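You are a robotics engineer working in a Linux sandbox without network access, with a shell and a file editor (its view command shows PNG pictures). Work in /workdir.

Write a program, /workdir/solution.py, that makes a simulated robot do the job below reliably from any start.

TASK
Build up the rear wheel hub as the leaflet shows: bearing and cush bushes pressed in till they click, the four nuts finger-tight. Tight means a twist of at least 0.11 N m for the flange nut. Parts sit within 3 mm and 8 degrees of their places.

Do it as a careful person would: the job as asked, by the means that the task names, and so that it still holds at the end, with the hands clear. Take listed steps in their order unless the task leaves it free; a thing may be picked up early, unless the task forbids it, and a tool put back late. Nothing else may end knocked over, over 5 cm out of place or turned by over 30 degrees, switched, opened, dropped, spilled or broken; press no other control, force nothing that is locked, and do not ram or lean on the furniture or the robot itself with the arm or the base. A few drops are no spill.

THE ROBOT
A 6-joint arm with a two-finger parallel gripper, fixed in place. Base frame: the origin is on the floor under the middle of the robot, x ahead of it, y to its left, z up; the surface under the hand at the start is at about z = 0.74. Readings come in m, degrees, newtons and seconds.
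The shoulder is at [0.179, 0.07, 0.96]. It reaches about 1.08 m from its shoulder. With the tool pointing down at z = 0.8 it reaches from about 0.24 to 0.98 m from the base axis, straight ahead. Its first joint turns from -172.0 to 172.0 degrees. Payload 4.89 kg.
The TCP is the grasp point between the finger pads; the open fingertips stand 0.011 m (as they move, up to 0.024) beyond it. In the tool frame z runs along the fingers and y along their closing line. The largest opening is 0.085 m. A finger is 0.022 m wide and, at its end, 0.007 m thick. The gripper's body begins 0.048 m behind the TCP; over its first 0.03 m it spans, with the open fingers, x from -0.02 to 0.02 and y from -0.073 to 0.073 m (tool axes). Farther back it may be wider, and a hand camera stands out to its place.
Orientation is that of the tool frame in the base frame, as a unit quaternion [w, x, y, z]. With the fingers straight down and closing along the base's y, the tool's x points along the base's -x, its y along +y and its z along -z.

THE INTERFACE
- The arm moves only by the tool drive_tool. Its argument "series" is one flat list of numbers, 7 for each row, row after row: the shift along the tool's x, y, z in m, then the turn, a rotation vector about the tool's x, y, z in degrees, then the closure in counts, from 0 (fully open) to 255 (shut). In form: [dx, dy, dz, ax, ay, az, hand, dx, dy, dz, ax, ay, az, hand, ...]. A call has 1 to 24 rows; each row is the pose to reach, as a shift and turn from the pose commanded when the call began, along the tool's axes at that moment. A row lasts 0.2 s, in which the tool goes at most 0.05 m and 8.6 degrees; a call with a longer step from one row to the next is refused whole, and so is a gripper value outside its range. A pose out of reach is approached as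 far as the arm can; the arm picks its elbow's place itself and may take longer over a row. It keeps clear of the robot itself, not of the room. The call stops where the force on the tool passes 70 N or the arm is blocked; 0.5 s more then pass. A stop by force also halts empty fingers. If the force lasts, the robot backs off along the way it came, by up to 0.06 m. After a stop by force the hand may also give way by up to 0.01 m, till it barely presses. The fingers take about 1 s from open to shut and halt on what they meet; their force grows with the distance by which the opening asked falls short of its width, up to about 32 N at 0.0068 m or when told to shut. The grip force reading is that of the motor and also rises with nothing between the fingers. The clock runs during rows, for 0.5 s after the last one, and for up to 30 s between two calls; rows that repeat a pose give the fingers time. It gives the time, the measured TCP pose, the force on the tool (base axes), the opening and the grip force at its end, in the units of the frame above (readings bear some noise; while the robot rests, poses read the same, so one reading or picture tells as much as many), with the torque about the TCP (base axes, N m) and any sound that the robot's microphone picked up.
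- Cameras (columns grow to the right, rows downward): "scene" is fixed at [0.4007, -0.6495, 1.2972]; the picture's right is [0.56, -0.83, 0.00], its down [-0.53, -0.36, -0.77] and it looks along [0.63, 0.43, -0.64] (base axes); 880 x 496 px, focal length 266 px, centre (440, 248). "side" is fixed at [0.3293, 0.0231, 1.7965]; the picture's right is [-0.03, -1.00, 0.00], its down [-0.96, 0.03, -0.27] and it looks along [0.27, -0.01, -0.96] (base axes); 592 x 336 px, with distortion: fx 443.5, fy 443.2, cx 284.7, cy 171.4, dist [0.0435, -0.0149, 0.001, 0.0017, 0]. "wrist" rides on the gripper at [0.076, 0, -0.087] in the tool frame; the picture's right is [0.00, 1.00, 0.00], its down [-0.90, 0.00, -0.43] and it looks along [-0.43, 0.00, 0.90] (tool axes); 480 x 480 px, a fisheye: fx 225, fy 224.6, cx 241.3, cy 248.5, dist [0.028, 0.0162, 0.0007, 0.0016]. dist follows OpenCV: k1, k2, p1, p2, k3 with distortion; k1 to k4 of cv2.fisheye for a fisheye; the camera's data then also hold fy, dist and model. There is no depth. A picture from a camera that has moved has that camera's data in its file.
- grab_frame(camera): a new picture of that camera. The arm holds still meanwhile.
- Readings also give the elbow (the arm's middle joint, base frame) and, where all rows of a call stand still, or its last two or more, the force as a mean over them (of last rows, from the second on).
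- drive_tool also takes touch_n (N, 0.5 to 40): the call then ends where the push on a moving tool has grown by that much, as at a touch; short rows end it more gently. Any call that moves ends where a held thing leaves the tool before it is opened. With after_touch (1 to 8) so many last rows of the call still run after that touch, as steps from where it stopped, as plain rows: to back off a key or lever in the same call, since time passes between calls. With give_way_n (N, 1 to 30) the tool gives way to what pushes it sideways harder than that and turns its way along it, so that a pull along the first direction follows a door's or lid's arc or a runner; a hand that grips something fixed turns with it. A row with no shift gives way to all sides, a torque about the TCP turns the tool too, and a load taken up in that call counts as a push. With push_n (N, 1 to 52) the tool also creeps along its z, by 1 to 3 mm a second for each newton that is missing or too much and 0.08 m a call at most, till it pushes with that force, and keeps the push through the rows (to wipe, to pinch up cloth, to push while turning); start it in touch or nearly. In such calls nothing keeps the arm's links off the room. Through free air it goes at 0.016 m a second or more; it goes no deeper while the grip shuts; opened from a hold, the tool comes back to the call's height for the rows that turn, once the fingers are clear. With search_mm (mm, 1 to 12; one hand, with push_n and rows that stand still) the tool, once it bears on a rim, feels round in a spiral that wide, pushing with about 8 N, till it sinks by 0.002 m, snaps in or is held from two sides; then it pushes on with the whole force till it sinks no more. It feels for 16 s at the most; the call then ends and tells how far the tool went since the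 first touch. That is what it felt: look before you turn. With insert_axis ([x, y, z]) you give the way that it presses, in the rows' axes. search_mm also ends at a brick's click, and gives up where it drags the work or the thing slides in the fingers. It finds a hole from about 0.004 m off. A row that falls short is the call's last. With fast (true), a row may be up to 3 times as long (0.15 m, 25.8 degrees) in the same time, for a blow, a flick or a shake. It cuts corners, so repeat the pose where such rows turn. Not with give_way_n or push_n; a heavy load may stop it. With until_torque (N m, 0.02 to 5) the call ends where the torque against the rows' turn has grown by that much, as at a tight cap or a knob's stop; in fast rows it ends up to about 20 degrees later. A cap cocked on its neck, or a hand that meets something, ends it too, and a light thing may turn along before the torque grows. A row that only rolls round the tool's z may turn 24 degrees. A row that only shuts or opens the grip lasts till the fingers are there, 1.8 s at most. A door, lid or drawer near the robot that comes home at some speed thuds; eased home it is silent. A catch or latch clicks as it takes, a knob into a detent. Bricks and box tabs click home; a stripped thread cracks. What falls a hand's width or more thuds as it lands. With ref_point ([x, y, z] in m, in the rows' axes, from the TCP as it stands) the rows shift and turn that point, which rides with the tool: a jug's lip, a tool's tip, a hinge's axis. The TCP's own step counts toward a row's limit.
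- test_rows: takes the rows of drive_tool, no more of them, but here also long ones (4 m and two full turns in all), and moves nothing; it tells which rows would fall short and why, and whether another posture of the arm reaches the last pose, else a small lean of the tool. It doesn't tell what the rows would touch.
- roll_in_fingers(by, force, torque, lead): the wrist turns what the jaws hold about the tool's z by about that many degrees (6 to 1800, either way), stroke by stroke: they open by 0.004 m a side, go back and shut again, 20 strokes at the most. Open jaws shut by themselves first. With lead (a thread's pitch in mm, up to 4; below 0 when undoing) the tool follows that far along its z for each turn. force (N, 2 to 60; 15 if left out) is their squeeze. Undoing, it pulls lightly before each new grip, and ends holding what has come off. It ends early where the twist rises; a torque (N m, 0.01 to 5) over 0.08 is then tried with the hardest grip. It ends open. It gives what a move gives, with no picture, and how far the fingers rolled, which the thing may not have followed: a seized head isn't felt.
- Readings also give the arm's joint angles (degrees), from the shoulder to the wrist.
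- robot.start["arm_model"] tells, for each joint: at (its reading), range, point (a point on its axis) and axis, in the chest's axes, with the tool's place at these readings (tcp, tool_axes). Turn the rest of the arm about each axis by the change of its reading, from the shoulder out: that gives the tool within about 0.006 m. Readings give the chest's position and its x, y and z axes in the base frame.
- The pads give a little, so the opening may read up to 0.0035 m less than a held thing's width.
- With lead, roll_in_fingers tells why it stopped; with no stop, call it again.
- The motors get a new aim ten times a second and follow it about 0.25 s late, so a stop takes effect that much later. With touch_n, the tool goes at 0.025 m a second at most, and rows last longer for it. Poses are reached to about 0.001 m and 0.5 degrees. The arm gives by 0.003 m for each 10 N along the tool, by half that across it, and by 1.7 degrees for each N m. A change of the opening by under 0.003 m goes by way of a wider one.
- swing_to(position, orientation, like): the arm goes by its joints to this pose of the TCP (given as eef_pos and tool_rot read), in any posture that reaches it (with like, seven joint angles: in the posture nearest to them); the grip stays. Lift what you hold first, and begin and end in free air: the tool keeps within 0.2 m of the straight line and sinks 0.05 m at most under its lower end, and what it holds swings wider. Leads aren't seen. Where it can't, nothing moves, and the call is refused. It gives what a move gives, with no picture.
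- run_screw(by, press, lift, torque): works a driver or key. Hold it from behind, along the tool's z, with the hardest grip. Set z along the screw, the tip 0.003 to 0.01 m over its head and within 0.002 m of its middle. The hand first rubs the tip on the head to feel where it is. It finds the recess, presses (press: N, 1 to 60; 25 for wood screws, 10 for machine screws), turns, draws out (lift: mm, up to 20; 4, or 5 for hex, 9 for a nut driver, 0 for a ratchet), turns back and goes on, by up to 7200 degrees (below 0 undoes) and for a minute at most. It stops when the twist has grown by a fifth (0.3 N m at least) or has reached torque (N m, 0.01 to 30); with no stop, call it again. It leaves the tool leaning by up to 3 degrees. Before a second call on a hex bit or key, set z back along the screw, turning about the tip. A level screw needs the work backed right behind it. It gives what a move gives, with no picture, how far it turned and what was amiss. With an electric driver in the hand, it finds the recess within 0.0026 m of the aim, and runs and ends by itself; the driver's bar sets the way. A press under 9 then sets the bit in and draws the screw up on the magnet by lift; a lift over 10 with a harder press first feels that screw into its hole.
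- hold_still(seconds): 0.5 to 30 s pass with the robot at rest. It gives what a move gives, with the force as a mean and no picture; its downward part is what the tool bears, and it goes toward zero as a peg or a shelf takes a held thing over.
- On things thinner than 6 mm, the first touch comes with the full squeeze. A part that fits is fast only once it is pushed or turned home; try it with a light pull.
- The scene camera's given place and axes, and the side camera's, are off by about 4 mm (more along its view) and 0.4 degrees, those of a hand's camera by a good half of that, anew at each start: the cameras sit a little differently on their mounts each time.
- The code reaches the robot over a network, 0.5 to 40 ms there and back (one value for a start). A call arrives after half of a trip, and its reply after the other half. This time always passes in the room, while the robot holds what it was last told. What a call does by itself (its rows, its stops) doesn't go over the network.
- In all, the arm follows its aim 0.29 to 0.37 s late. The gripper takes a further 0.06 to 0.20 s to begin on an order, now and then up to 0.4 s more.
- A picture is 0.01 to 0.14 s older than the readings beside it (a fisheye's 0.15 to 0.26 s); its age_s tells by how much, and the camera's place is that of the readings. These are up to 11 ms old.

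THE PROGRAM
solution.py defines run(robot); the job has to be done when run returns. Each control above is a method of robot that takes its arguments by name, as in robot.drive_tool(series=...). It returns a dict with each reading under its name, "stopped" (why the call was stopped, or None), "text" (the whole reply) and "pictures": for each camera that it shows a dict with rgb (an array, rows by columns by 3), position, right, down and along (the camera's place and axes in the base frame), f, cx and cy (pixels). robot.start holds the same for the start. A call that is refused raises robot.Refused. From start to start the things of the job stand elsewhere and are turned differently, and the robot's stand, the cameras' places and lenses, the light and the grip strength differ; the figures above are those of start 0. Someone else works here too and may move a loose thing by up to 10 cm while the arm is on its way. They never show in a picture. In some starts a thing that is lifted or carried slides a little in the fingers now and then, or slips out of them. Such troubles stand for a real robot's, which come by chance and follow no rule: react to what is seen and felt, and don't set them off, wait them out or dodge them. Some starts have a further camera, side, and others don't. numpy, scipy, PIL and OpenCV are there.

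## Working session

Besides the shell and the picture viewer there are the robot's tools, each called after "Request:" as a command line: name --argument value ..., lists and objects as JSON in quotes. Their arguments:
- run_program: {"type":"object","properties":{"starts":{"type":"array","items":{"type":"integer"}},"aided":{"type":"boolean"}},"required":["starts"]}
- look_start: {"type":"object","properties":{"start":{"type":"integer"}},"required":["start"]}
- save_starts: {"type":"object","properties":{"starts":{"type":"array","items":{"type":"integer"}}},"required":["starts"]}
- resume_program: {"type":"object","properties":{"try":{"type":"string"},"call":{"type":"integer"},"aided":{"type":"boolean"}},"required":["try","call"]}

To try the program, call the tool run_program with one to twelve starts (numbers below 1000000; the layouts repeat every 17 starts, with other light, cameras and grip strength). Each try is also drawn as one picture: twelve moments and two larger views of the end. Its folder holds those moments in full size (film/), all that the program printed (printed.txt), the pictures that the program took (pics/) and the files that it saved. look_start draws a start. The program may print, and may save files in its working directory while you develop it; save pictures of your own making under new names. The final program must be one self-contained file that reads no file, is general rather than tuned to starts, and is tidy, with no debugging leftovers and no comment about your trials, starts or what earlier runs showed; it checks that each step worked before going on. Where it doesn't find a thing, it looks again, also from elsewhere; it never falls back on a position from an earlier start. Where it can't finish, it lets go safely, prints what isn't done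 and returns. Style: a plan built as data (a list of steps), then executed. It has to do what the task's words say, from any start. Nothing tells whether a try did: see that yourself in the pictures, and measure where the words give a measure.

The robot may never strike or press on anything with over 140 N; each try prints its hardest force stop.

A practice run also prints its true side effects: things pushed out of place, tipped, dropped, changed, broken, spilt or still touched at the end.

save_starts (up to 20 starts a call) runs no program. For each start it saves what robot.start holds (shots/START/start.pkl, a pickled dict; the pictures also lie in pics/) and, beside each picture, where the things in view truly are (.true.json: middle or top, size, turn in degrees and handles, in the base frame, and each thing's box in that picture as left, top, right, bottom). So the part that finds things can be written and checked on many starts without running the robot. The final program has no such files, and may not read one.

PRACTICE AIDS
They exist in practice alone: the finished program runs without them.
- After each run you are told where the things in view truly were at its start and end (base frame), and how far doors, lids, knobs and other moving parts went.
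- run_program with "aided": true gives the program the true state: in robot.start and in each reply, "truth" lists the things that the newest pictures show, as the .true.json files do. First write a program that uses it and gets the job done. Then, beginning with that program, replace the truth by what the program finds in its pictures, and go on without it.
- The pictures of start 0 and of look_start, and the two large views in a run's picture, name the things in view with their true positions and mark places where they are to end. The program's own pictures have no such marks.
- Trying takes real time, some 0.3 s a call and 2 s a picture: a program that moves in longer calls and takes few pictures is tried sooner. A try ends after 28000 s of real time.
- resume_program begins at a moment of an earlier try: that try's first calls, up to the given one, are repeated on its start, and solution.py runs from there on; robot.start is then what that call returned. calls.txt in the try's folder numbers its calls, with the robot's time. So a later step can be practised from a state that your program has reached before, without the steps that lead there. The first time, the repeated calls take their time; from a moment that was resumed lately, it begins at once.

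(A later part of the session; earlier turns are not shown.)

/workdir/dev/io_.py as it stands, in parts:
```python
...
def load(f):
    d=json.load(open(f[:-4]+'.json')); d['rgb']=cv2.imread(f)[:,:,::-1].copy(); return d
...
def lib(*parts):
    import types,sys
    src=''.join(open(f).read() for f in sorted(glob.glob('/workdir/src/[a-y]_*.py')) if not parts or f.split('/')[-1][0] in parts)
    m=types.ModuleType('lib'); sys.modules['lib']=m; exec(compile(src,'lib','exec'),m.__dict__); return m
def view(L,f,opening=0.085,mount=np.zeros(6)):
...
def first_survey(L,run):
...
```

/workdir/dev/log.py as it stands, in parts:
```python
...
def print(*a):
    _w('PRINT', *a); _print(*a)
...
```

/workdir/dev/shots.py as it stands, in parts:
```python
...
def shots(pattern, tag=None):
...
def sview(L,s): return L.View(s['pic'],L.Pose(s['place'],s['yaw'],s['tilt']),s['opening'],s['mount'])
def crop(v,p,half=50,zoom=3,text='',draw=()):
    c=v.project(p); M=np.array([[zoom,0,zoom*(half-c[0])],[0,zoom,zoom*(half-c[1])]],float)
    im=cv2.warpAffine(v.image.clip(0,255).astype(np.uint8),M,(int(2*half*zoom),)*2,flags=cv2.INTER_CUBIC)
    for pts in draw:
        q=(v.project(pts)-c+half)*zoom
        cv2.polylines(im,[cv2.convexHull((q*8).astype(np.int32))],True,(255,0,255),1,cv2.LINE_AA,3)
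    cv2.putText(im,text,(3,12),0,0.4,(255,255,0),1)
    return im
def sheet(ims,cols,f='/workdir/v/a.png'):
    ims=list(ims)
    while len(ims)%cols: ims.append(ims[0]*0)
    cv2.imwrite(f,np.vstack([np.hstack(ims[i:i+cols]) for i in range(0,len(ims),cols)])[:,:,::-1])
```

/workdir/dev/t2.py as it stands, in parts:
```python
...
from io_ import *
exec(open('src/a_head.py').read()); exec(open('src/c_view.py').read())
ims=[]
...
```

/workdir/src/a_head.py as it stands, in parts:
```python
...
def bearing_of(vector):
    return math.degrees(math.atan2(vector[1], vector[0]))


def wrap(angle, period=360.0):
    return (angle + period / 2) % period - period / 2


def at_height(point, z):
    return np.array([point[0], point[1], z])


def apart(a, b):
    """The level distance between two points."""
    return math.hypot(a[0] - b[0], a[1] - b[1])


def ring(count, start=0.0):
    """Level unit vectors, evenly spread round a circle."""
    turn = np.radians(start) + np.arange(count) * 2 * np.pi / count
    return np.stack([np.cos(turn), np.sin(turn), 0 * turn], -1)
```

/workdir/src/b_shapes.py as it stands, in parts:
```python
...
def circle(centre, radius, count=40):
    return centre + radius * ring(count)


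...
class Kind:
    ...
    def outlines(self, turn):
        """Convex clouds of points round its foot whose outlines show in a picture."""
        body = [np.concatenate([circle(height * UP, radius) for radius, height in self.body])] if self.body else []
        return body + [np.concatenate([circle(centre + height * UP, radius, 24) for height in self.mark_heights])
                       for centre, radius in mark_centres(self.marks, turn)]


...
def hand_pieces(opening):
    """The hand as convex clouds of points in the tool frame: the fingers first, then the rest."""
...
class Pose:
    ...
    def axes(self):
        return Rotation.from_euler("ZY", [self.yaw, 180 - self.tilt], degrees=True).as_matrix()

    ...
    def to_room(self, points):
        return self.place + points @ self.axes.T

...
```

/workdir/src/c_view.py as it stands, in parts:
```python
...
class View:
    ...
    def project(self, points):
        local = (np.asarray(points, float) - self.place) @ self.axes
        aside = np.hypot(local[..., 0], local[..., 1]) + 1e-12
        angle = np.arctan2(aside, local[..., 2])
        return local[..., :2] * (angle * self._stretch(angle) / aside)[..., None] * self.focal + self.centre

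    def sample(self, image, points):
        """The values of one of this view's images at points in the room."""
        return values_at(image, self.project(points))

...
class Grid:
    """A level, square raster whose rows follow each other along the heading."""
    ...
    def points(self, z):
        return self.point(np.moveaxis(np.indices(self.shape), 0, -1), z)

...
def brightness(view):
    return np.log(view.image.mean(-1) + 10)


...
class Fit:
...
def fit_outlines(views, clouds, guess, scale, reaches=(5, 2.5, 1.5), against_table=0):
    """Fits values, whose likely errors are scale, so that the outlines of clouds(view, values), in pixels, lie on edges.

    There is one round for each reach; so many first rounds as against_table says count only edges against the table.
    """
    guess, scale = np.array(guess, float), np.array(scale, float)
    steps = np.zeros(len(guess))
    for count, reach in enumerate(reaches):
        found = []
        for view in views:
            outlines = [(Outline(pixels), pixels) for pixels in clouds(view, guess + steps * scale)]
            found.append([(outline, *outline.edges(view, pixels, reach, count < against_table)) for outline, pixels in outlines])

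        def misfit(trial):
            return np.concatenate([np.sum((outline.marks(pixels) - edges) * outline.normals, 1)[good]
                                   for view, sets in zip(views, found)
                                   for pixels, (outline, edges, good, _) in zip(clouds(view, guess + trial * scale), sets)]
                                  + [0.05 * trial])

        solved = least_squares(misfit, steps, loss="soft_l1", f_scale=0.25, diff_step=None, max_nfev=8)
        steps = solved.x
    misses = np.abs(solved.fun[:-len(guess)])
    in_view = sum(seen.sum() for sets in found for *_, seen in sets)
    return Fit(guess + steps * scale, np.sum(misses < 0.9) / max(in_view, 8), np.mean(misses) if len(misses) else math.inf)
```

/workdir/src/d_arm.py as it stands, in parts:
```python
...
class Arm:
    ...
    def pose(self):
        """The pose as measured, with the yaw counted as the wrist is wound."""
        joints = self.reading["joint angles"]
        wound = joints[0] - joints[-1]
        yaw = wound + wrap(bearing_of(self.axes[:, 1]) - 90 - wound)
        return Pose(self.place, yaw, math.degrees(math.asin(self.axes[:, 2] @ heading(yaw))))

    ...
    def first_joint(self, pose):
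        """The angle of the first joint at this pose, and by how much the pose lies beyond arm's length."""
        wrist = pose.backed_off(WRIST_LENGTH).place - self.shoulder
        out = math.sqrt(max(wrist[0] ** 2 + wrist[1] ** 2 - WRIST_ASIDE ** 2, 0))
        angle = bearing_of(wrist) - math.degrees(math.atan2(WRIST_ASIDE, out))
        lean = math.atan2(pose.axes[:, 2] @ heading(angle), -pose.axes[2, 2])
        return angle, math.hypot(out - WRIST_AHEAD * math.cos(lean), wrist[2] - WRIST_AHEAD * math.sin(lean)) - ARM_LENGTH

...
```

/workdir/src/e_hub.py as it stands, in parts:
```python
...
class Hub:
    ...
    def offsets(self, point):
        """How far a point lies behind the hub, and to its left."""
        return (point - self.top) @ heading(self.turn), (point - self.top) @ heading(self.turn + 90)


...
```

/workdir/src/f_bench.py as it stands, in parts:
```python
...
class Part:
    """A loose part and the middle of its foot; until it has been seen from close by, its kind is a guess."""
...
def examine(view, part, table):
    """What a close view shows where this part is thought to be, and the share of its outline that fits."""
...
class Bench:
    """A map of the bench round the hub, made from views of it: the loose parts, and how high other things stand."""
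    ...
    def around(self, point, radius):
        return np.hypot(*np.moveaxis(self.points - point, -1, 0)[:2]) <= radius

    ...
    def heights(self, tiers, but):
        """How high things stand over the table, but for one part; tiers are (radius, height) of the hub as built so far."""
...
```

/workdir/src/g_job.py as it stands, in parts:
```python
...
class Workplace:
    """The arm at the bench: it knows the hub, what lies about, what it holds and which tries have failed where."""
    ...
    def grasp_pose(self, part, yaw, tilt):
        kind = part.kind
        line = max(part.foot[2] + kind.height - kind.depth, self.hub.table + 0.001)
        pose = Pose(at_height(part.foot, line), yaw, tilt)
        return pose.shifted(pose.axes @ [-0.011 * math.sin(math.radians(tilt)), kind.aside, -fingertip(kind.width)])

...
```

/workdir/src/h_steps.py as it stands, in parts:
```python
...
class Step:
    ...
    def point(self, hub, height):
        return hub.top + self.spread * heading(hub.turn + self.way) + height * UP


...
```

View /workdir/v/a.png

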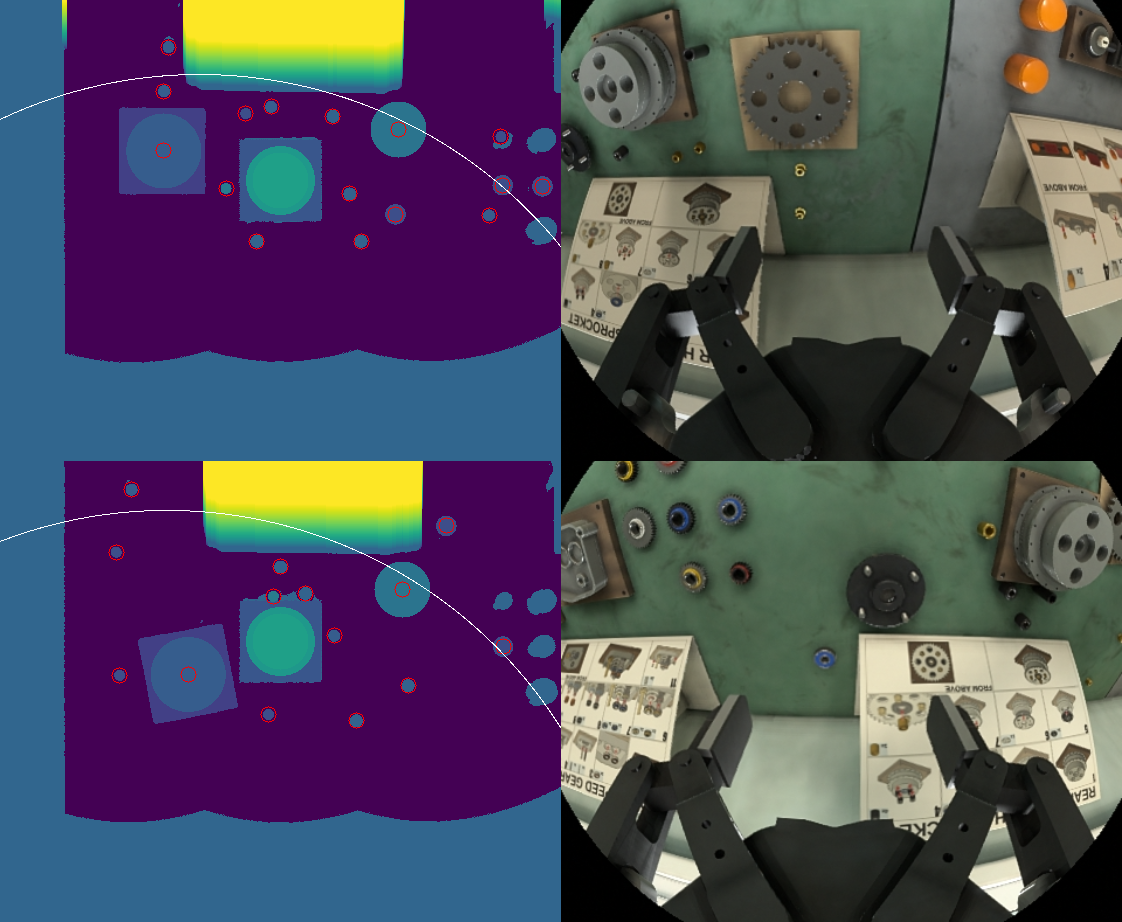

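```bash
cd /workdir && cat > dev/t10.py <<'E'
from io_ import *; from shots import *
import pickle,types,math
L=lib()
class R: start=pickle.load(open('/workdir/shots/0/start.pkl','rb'))
for run,feet,kind in (('022_start62',[(1.089,0.24)],L.BEARING),('022_start61',[(0.745,-0.585),(0.802,-0.655)],L.NUT)):
    hub,vs,m=first_survey(L,run)
    w=L.Workplace(R); w.hub=hub; w.bench=L.Bench(hub,vs)
    grid=w.bench.grid; table=hub.table
    for f in feet:
        part=min(w.bench.parts,key=lambda p:L.apart(p.foot,f)); print(run,part.kind.name,part.foot,hub.offsets(part.foot),'facing',L.bearing_of(part.foot),'turn',hub.turn)
        part.kind=kind
        H=w.bench.heights(w.tiers,part)
        pieces=L.hand_pieces(kind.width+L.FINGER_PLAY); hand=np.concatenate(pieces); ids=np.concatenate([[i]*len(p) for i,p in enumerate(pieces)])
        occ=np.argwhere((H>0)&w.bench.around(part.foot,0.3)); P=grid.point(occ,table); hh=H[tuple(occ.T)]
        from scipy.spatial import cKDTree
        cloud=np.concatenate([(P+z*L.UP)[hh>=z] for z in np.arange(0,0.28,0.002)]); T=cKDTree(cloud)
        for sign in (1,-1):
            print('sign',sign)
            for lean in np.round(L.bearing_of(part.foot),-1)+np.arange(-30,41,10):
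                row=[]
                for tilt in ((0,10,15,22,30,38) if kind is L.NUT else (30,34,38,42,46,50,55)):
                    yaw=lean if sign>0 else L.bearing_of(part.foot)-8+L.wrap(lean+180-L.bearing_of(part.foot)+8)
                    g=w.grasp_pose(part,yaw,sign*tilt); a,b=w.arm.first_joint(g)
                    pts=g.to_room(hand); d=np.minimum(T.query(pts)[0],np.where(ids%2+ids//4>0,pts[:,2]-table,1))
                    row.append('%2d:%4.0f/%3.0f(%d)%s'%(tilt,b*1000,d.min()*1000,ids[d.argmin()],'*' if abs(yaw-a)>163 else ' '))
                print('%4d'%lean,*row)
E
cd dev && python3 t10.py
```

```text
022_start62 bearing [1.0907 0.2395 0.74  ] (np.float64(0.23100343069690735), np.float64(-0.33158779909065467)) facing 12.383706490311521 turn 44.92286224066314
sign 1
 -20 30:  46/  0(5)  34:  37/  0(4)  38:  30/  0(1)  42:  24/  0(5)  46:  19/  0(7)  50:  16/  0(8)  55:  15/ -6(7) 
 -10 30:  36/  0(1)  34:  26/  0(1)  38:  17/  0(1)  42:  10/  0(4)  46:   5/  0(7)  50:   1/  0(1)  55:  -1/ -6(7) 
   0 30:  29/  0(1)  34:  18/  0(1)  38:   9/  0(4)  42:   1/  0(4)  46:  -5/  0(5)  50: -10/  0(7)  55: -13/ -6(7) 
  10 30:  25/  0(4)  34:  14/  0(1)  38:   4/  0(7)  42:  -4/  0(5)  46: -10/  0(4)  50: -15/  0(7)  55: -19/ -6(7) 
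  20 30:  25/  0(1)  34:  14/  0(1)  38:   4/  0(1)  42:  -4/  0(1)  46: -11/  0(1)  50: -16/  0(7)  55: -20/ -6(7) 
  30 30:  29/  0(5)  34:  18/  0(4)  38:   8/  0(1)  42:   0/  0(1)  46:  -6/  0(1)  50: -11/  0(1)  55: -14/ -6(7) 
  40 30:  36/  0(1)  34:  26/  0(1)  38:  17/  1(1)  42:   9/  0(1)  46:   3/  0(1)  50:  -1/  0(1)  55:  -4/ -6(7) 
  50 30:  46/  0(1)  34:  37/  0(1)  38:  29/  0(1)  42:  22/  0(1)  46:  17/  1(1)  50:  13/  0(1)  55:  11/ -6(7) 
sign -1
 -20 30:  46/  0(5)  34:  37/  0(4)  38:  30/  0(3)  42:  24/  0(5)  46:  19/  0(3)  50:  16/  0(8)  55:  15/  0(3) 
 -10 30:  36/  0(3)  34:  26/  0(3)  38:  17/  0(3)  42:  10/  0(4)  46:   5/  0(3)  50:   1/  0(3)  55:  -1/  0(3) 
   0 30:  29/  0(3)* 34:  18/  0(3)* 38:   9/  0(4)* 42:   1/  0(4)* 46:  -5/  0(5)* 50: -10/  0(5)* 55: -13/  0(3)*
  10 30:  25/  0(4)* 34:  14/  0(3)* 38:   4/  0(3)* 42:  -4/  0(5)* 46: -10/  0(4)* 50: -15/  0(3)* 55: -19/  0(6)*
  20 30:  25/  0(3)* 34:  14/  0(3)* 38:   4/  0(3)* 42:  -4/  0(3)* 46: -11/  0(3)  50: -16/  0(3)  55: -20/  0(3) 
  30 30:  29/  0(5)  34:  18/  0(4)  38:   8/  0(3)  42:   0/  0(3)  46:  -6/  0(3)  50: -11/  0(3)  55: -14/  0(3) 
  40 30:  36/  0(3)  34:  26/  0(3)  38:  17/  1(3)  42:   9/  0(3)  46:   3/  0(3)  50:  -1/  0(3)  55:  -4/  0(3) 
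  50 30:  46/  0(3)  34:  37/  0(3)  38:  29/  0(3)  42:  22/  0(3)  46:  17/  1(3)  50:  13/  0(3)  55:  11/  1(3) 
022_start61 axle collar [ 0.7434 -0.5848  0.74  ] (np.float64(0.17858936661341612), np.float64(0.2330105366249355)) facing -38.18900857057992 turn -45.094382976794854
sign 1
 -70  0: -19/  6(6)  10: -57/ 16(2)  15: -75/ 16(2)  22: -97/ 16(3)  30:-119/ 12(3)  38:-135/  8(3) 
 -60  0: -19/ 11(6)  10: -60/ 19(2)  15: -80/ 19(2)  22:-104/ 19(2)  30:-128/ 17(3)  38:-147/  8(7) 
 -50  0: -19/ 15(3)  10: -62/ 19(3)  15: -83/ 21(3)  22:-109/ 22(2)  30:-134/ 21(3)  38:-154/  8(7) 
 -40  0: -19/ 10(3)  10: -63/ 15(3)  15: -84/ 17(3)  22:-110/ 20(3)  30:-137/ 20(1)  38:-158/  8(7) 
 -30  0: -19/  3(3)  10: -62/ 10(3)  15: -83/ 12(3)  22:-109/ 15(3)  30:-135/ 16(1)  38:-156/  8(7) 
 -20  0: -19/  1(3)  10: -60/  6(3)  15: -80/  8(3)  22:-105/ 11(3)  30:-130/ 12(1)  38:-151/  8(1) 
 -10  0: -19/  1(3)  10: -57/  1(3)  15: -75/  3(3)  22: -98/  7(3)  30:-122/  9(1)  38:-141/  5(1) 
   0  0: -19/  0(3)  10: -52/  1(3)  15: -68/  1(3)  22: -89/  2(3)  30:-110/  5(3)  38:-127/  3(3) 
sign -1
 -70  0: -19/  0(7)  10: -57/  1(7)  15: -75/  6(7)  22: -97/ 16(1)  30:-119/ 12(1)  38:-135/  8(1) 
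 -60  0: -19/  0(7)* 10: -60/  7(7)* 15: -80/ 12(7)* 22:-104/ 19(0)* 30:-128/ 17(1)* 38:-147/ 13(1)*
 -50  0: -19/ 14(7)* 10: -62/ 18(7)* 15: -83/ 21(1)* 22:-109/ 22(0)* 30:-134/ 21(1)* 38:-154/ 15(1)*
 -40  0: -19/ 10(1)* 10: -63/ 15(1)* 15: -84/ 17(1)* 22:-110/ 20(1)* 30:-137/ 20(3)* 38:-158/ 15(3)*
 -30  0: -19/  3(1)  10: -62/ 10(1)  15: -83/ 12(1)  22:-109/ 15(1)  30:-135/ 16(3)  38:-156/ 13(3) 
 -20  0: -19/  1(1)  10: -60/  6(1)  15: -80/  8(1)  22:-105/ 11(1)  30:-130/ 12(3)  38:-151/  8(3) 
 -10  0: -19/  1(1)  10: -57/  1(1)  15: -75/  3(1)  22: -98/  7(1)  30:-122/  9(3)  38:-141/  5(3) 
   0  0: -19/  0(1)  10: -52/  1(1)  15: -68/  1(1)  22: -89/  2(1)  30:-110/  5(1)  38:-127/  3(1) 
022_start61 axle collar [ 0.7993 -0.6537  0.74  ] (np.float64(0.26683234961623764), np.float64(0.2239660034680801)) facing -39.27603066683976 turn -45.094382976794854
sign 1
 -70  0:  69/  0(2)  10:  31/  0(3)  15:  13/  0(5)  22: -10/  0(3)  30: -32/  0(3)  38: -49/  0(3) 
 -60  0:  69/  0(3)  10:  28/  0(8)  15:   8/  0(4)  22: -16/  0(5)  30: -41/  0(3)  38: -60/  0(3) 
 -50  0:  69/  0(3)  10:  26/  0(5)  15:   5/  0(5)  22: -21/  0(5)  30: -46/  0(3)  38: -66/  0(3) 
 -40  0:  69/  0(3)  10:  25/  0(3)  15:   5/  0(5)  22: -22/  0(5)  30: -48/  0(3)  38: -69/  0(3) 
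 -30  0:  69/  0(3)  10:  26/  0(3)  15:   6/  0(3)  22: -20/  0(5)  30: -46/  0(5)  38: -67/  0(3) 
 -20  0:  69/  0(3)  10:  28/  0(5)  15:   9/  0(5)  22: -16/  0(3)  30: -41/  0(3)  38: -61/  0(3) 
 -10  0:  69/  0(3)  10:  32/  0(5)  15:  14/  0(5)  22:  -9/  0(5)  30: -32/  0(4)  38: -51/  0(3) 
   0  0:  69/  0(3)  10:  36/  0(3)  15:  21/  0(5)  22:   0/  0(5)  30: -20/  0(5)  38: -37/  0(5) 
sign -1
 -70  0:  69/  0(0)  10:  31/  0(1)  15:  13/  0(5)  22: -10/  0(1)  30: -32/  0(1)  38: -49/  0(1) 
 -60  0:  69/  0(1)* 10:  28/  0(8)* 15:   8/  0(4)* 22: -16/  0(5)* 30: -41/  0(1)* 38: -60/  0(1)*
 -50  0:  69/  0(1)* 10:  26/  0(5)* 15:   5/  0(5)* 22: -21/  0(5)* 30: -46/  0(1)* 38: -66/  0(1)*
 -40  0:  69/  0(1)* 10:  25/  0(1)* 15:   5/  0(5)* 22: -22/  0(5)* 30: -48/  0(1)* 38: -69/  0(1)*
 -30  0:  69/  0(1)  10:  26/  0(1)  15:   6/  0(1)  22: -20/  0(5)  30: -46/  0(5)  38: -67/  0(1) 
 -20  0:  69/  0(1)  10:  28/  0(5)  15:   9/  0(5)  22: -16/  0(1)  30: -41/  0(1)  38: -61/  0(1) 
 -10  0:  69/  0(1)  10:  32/  0(5)  15:  14/  0(5)  22:  -9/  0(5)  30: -32/  0(4)  38: -51/  0(1) 
   0  0:  69/  0(1)  10:  36/  0(1)  15:  21/  0(5)  22:   0/  0(5)  30: -20/  0(5)  38: -37/  0(5) 
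```

```bash
cd /workdir && cat > dev/t8.py <<'E'
from io_ import *; from shots import *
L=lib()
K={k.name:k for k in (*L.SMALL_KINDS,L.CARRIER,L.SPROCKET)}
S=[s for s in shots('02[12]_start*','inspect') if not K[s['kind']].square]
ims=[]
for s in S:
    v=sview(L,s); p,sup=L.examine(v,L.Part(K[s['kind']],s['foot']),s['top'][2]-0.088)
    if sup<0.69:
        ims.append(crop(v,s['foot']+[0,0,0.012],40,2.5,'%s %s %.2f'%(s['run'][-2:],p and p.kind.name,sup),[o+p.foot for o in p.kind.outlines(0)] if p else []))
print(len(S),len(ims))
sheet(ims,7)
E
cd dev && python3 t8.py
```

```text
114 24
```

View /workdir/v/a.png

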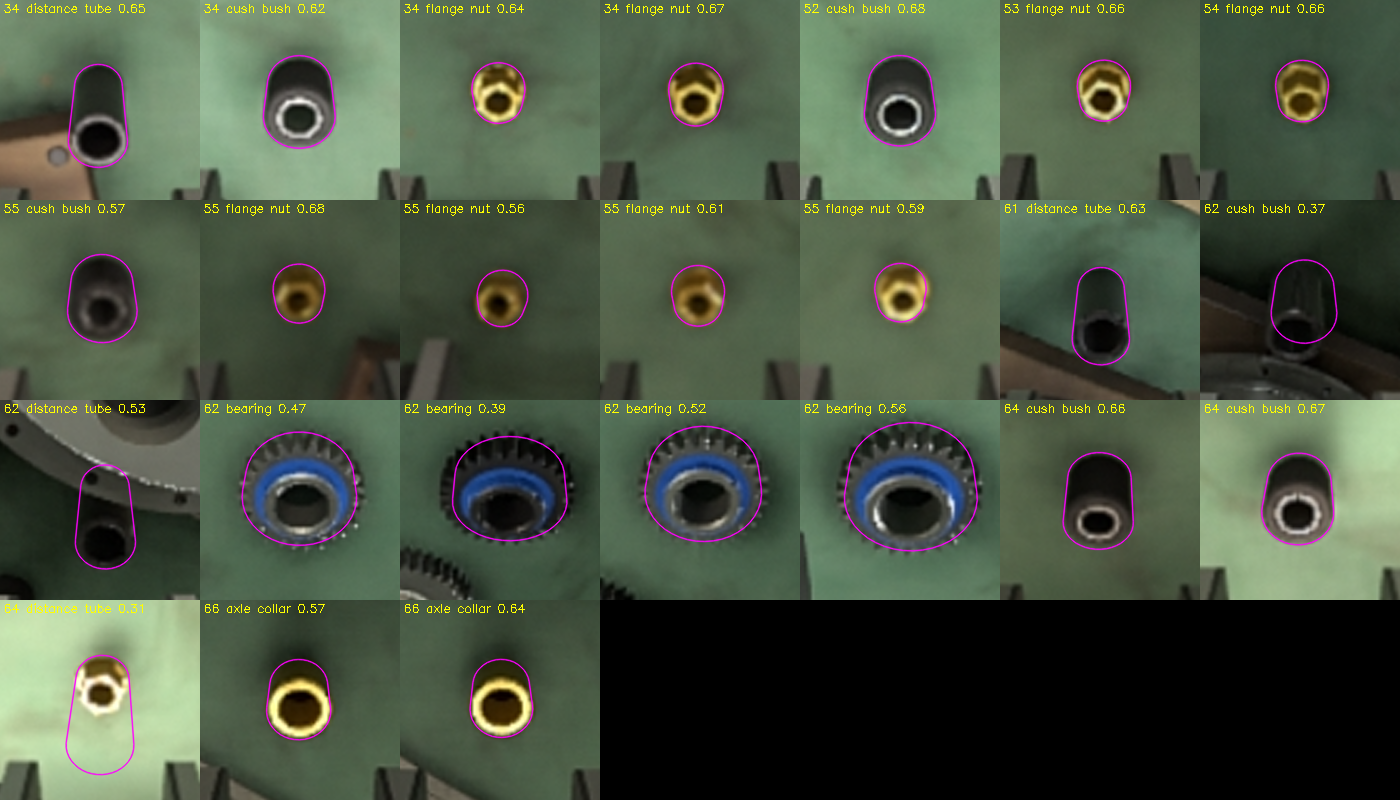

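```bash
cd /workdir && cat > dev/t8.py <<'E'
from io_ import *; from shots import *
L=lib()
K={k.name:k for k in (*L.SMALL_KINDS,L.CARRIER,L.SPROCKET)}
S=[s for s in shots('02[12]_start*','inhand') if s['kind']!='sprocket']
ims=[]
for name in ('distance tube','bearing','cush bush','flange nut','axle collar','sprocket carrier'):
    seen=set(); k=K[name]; row=[]
    for s in S:
        if s['kind']==name and s['run'] not in seen and len(row)<8:
            seen.add(s['run']); v=sview(L,s)
            half=0.024 if k.radius>0.015 else 0.014
            g=L.Grid(s['foot'],half,half/80,s['yaw'])
            im=v.sample(v.image,g.points(s['foot'][2]+k.height)).clip(0,255).astype(np.uint8).copy()
            for r in np.arange(0.002,half,0.002): cv2.circle(im,(int(80+r/g.cell),80),1,(255,0,255) if round(r*1000)%10 else (0,255,0),-1)
            row.append(im)
    ims+=row+[row[0]*0]*(8-len(row))
sheet(ims,8)
E
cd dev && python3 t8.py
```

```text
(no output)
```

View /workdir/v/a.png

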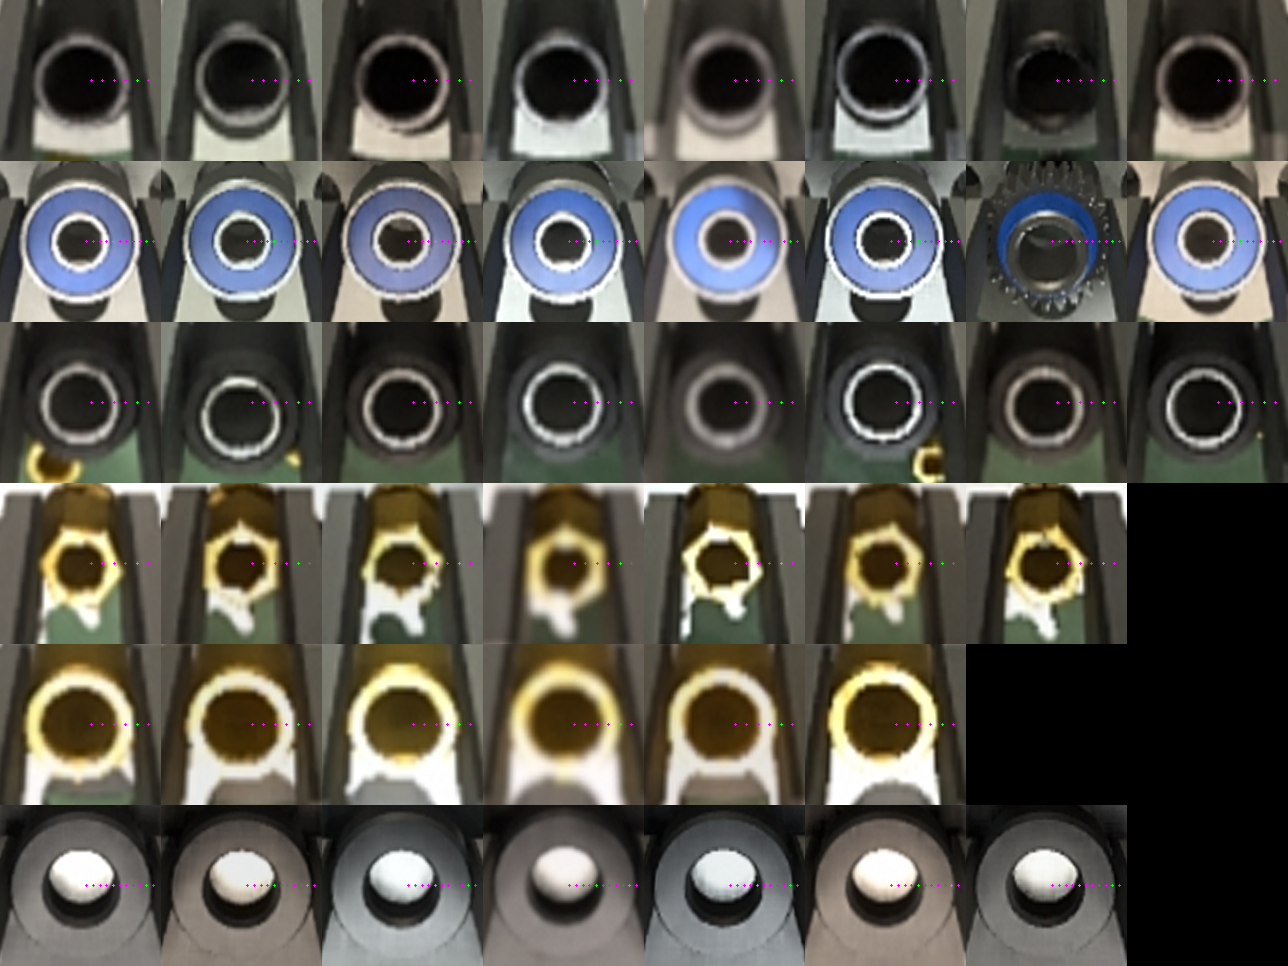

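```bash
cd /workdir && cat > dev/t8.py <<'E'
from io_ import *; from shots import *
L=lib()
K={k.name:k for k in (*L.SMALL_KINDS,L.CARRIER,L.SPROCKET)}
N={'distance tube':'distance tube','bearing':'wheel bearing','cush bush':'cush bush','flange nut':'flange nut','axle collar':'axle collar','sprocket carrier':'sprocket carrier','sprocket':'bright drive sprocket'}
B={'distance tube':.0068,'bearing':.0062,'cush bush':.0055,'flange nut':.0044,'axle collar':.007,'sprocket carrier':.0115,'sprocket':.0223}
S=shots('02[12]_start*','inhand')
def off(v,top,r,mode):
    sh=np.arange(-0.007,0.007,0.0001); c=top+sh[:,None]*v.pose.axes[:,0]; b=L.brightness(v)
    d=v.sample(b,c[:,None]+(r+0.0007)*L.ring(40))-v.sample(b,c[:,None]+(r-0.0007)*L.ring(40))
    d=(np.abs(d) if mode==1 else np.sqrt(np.abs(d)) if mode==2 else d).mean(1)
    return sh[d.argmax()]
for name,k in K.items():
    rows=[]
    for s in S:
        if s['kind']!=name: continue
        T=[t for t in s['truth'] if t['name']==N[name] and L.apart(t['centre'],s['foot'])<0.01]
        if not T: continue
        v=sview(L,s); e=(np.array(T[0]['centre'])-s['foot']-T[0]['size'][2]/2*L.UP)@s['axes']
        if abs(e[2])>0.002: print('slid',e*1000,[off(v,s['foot']+k.height*L.UP,B[name],m)*1000 for m in range(3)]); continue
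        rows.append([e[0]]+[off(v,s['foot']+k.height*L.UP,B[name]+dr,m)-e[0] for m in range(3) for dr in (-0.0003,0,0.0003)])
    rows=np.array(rows)*1000
    print('%17s'%name,len(rows),'mean',rows.mean(0).round(2),'\n'+' '*21,'sd ',rows.std(0).round(2))
E
cd dev && python3 t8.py
```

```text
    distance tube 11 mean [-0.35 -0.15 -0.24 -0.47  0.04 -0.16  0.53  0.08 -0.03  0.76] 
                      sd  [0.93 0.4  0.48 0.48 0.6  0.49 1.29 0.7  0.72 1.23]
          bearing 8 mean [0.11 0.49 0.25 0.09 0.49 0.25 0.09 0.4  0.23 0.1 ] 
                      sd  [0.49 0.48 0.39 0.35 0.48 0.39 0.35 0.44 0.38 0.35]
slid [-0.425   0.0813 -2.7329] [np.float64(-2.5999999999999885), np.float64(-2.5999999999999885), np.float64(-2.5999999999999885)]
        cush bush 33 mean [-0.43 -0.19 -0.23 -0.29 -0.19 -0.19  0.61 -0.19 -0.18  0.63] 
                      sd  [0.42 0.32 0.31 0.34 0.32 0.4  0.9  0.32 0.4  0.92]
       flange nut 27 mean [-0.14 -0.31 -0.39 -0.59 -0.31 -0.39 -0.41 -0.31 -0.37 -0.27] 
                      sd  [0.59 0.41 0.41 0.48 0.41 0.41 0.86 0.41 0.41 0.83]
      axle collar 6 mean [ 0.13 -0.17 -0.43 -0.83 -0.17 -0.43  0.18 -0.13 -0.23  0.92] 
                      sd  [0.42 0.53 0.53 0.6  0.53 0.53 2.01 0.54 0.59 1.93]
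 sprocket carrier 9 mean [-0.11 -0.86  0.31 -0.02 -0.97 -0.88 -0.8  -0.95 -0.89 -0.83] 
                      sd  [0.35 1.57 1.41 0.54 0.49 0.47 0.42 0.47 0.46 0.46]
slid [-0.1203 -0.7668  2.7189] [np.float64(1.2000000000000213), np.float64(1.2000000000000213), np.float64(1.3000000000000225)]
         sprocket 6 mean [ 0.03  0.52  0.1  -0.18  0.39  0.02 -0.2   0.35 -0.03 -0.25] 
                      sd  [0.53 0.42 0.47 0.42 0.44 0.39 0.41 0.49 0.39 0.37]
```

```bash
cd /workdir && python3 - <<'E'
p='src/c_view.py'; s=open(p).read()
s=s.replace("return Fit(guess + steps * scale, np.sum(misses < 0.9) / max(in_view, 8), np.mean(misses) if len(misses) else math.inf)",
"f = Fit(guess + steps * scale, np.sum(misses < 0.9) / max(in_view, 8), np.mean(misses) if len(misses) else math.inf); f.m = misses; f.n = max(in_view, 8); return f")
open('/tmp/c_view_exp.py','w').write(s)
E
cat > dev/t8.py <<'E'
from io_ import *; from shots import *
import types,sys
src=''.join(open(f if 'c_view' not in f else '/tmp/c_view_exp.py').read() for f in sorted(glob.glob('/workdir/src/[a-y]_*.py')))
L=types.ModuleType('lib'); sys.modules['lib']=L; exec(compile(src,'lib','exec'),L.__dict__)
K={k.name:k for k in (*L.SMALL_KINDS,L.CARRIER,L.SPROCKET)}
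N={'distance tube':'distance tube','wheel bearing':'bearing','cush bush':'cush bush','flange nut':'flange nut','axle collar':'axle collar'}
S=[s for s in shots('02[12]_start*','inspect') if not K[s['kind']].square]
res={}
for s in S:
    v=sview(L,s); T=[t for t in s['truth'] if L.apart(t['centre'],s['foot'])<0.012]
    if not T: continue
    true=N.get(T[0]['name'],'gear'); k0=K.get(true,L.BEARING)
    pts=np.concatenate([L.circle(s['foot']+h*k0.height*L.UP,r*k0.radius,12) for h,r in ((1,.3),(1,.7),(.6,.7),(.3,.5))])
    t=v.sample(v.tint,pts); d=t[:,0]-t[:,1]
    res.setdefault((true,'col'),[]).append([np.percentile(d,q) for q in (30,50,70)])
    for k in L.SMALL_KINDS:
        if k.colour!=k0.colour: continue
        for reaches in ((8,3,2),):
            f=L.fit_outlines([v],lambda view,val:[view.project(p+L.at_height(val,s['foot'][2])) for p in k.outlines(0)],[*s['foot'][:2],0],[.003,.003,3],reaches,3)
            res.setdefault((true,k.name),[]).append([np.sum(f.m<t)/f.n for t in (0.9,1.3,1.8)])
for k,r in sorted(res.items()):
    r=np.array(r); print('%30s'%'/'.join(k),len(r),'min',r.min(0).round(2),'p10',np.percentile(r,10,0).round(2),'p90',np.percentile(r,90,0).round(2),'max',r.max(0).round(2))
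E
cd dev && python3 t8.py
```

```text
       axle collar/axle collar 15 min [0.57 0.81 0.86] p10 [0.66 0.81 0.97] p90 [0.95 1.   1.  ] max [0.97 1.   1.  ]
               axle collar/col 15 min [0.27 0.63 1.26] p10 [0.35 0.79 1.49] p90 [1.01 1.14 1.72] max [1.02 1.14 1.72]
        axle collar/flange nut 15 min [0.33 0.37 0.43] p10 [0.36 0.4  0.46] p90 [0.43 0.49 0.54] max [0.43 0.54 0.57]
               bearing/bearing 11 min [0.74 0.77 0.89] p10 [0.86 0.88 0.91] p90 [0.98 0.98 1.  ] max [0.98 1.   1.  ]
                   bearing/col 11 min [-1.17 -0.98 -0.12] p10 [-1.09 -0.9  -0.09] p90 [-0.64 -0.52  0.02] max [-0.56 -0.49  0.07]
                 cush bush/col 38 min [0.01 0.02 0.04] p10 [0.03 0.05 0.06] p90 [0.09 0.12 0.17] max [0.1  0.16 0.22]
           cush bush/cush bush 38 min [0.57 0.8  0.83] p10 [0.68 0.95 1.  ] p90 [0.95 1.   1.  ] max [1. 1. 1.]
       cush bush/distance tube 38 min [0.22 0.27 0.37] p10 [0.23 0.29 0.43] p90 [0.3  0.4  0.53] max [0.74 0.79 0.81]
             distance tube/col 12 min [0.01 0.04 0.05] p10 [0.02 0.04 0.06] p90 [0.08 0.1  0.14] max [0.11 0.13 0.15]
       distance tube/cush bush 12 min [0.13 0.24 0.29] p10 [0.21 0.25 0.37] p90 [0.32 0.42 0.5 ] max [0.42 0.5  0.53]
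   distance tube/distance tube 12 min [0.23 0.37 0.47] p10 [0.54 0.66 0.66] p90 [0.95 1.   1.  ] max [0.95 1.   1.  ]
        flange nut/axle collar 34 min [0.27 0.27 0.36] p10 [0.32 0.37 0.42] p90 [0.45 0.47 0.5 ] max [0.47 0.53 0.61]
                flange nut/col 34 min [0.06 0.1  0.27] p10 [0.31 0.59 1.04] p90 [0.98 1.26 1.54] max [1.05 1.48 1.68]
         flange nut/flange nut 34 min [0.37 0.67 0.93] p10 [0.65 0.86 1.  ] p90 [1. 1. 1.] max [1. 1. 1.]
                  gear/bearing 4 min [0.38 0.45 0.48] p10 [0.39 0.49 0.54] p90 [0.52 0.65 0.76] max [0.52 0.67 0.78]
                      gear/col 4 min [-0.85 -0.07  0.02] p10 [-0.84 -0.06  0.03] p90 [-0.45  0.02  0.1 ] max [-0.39  0.03  0.11]
```

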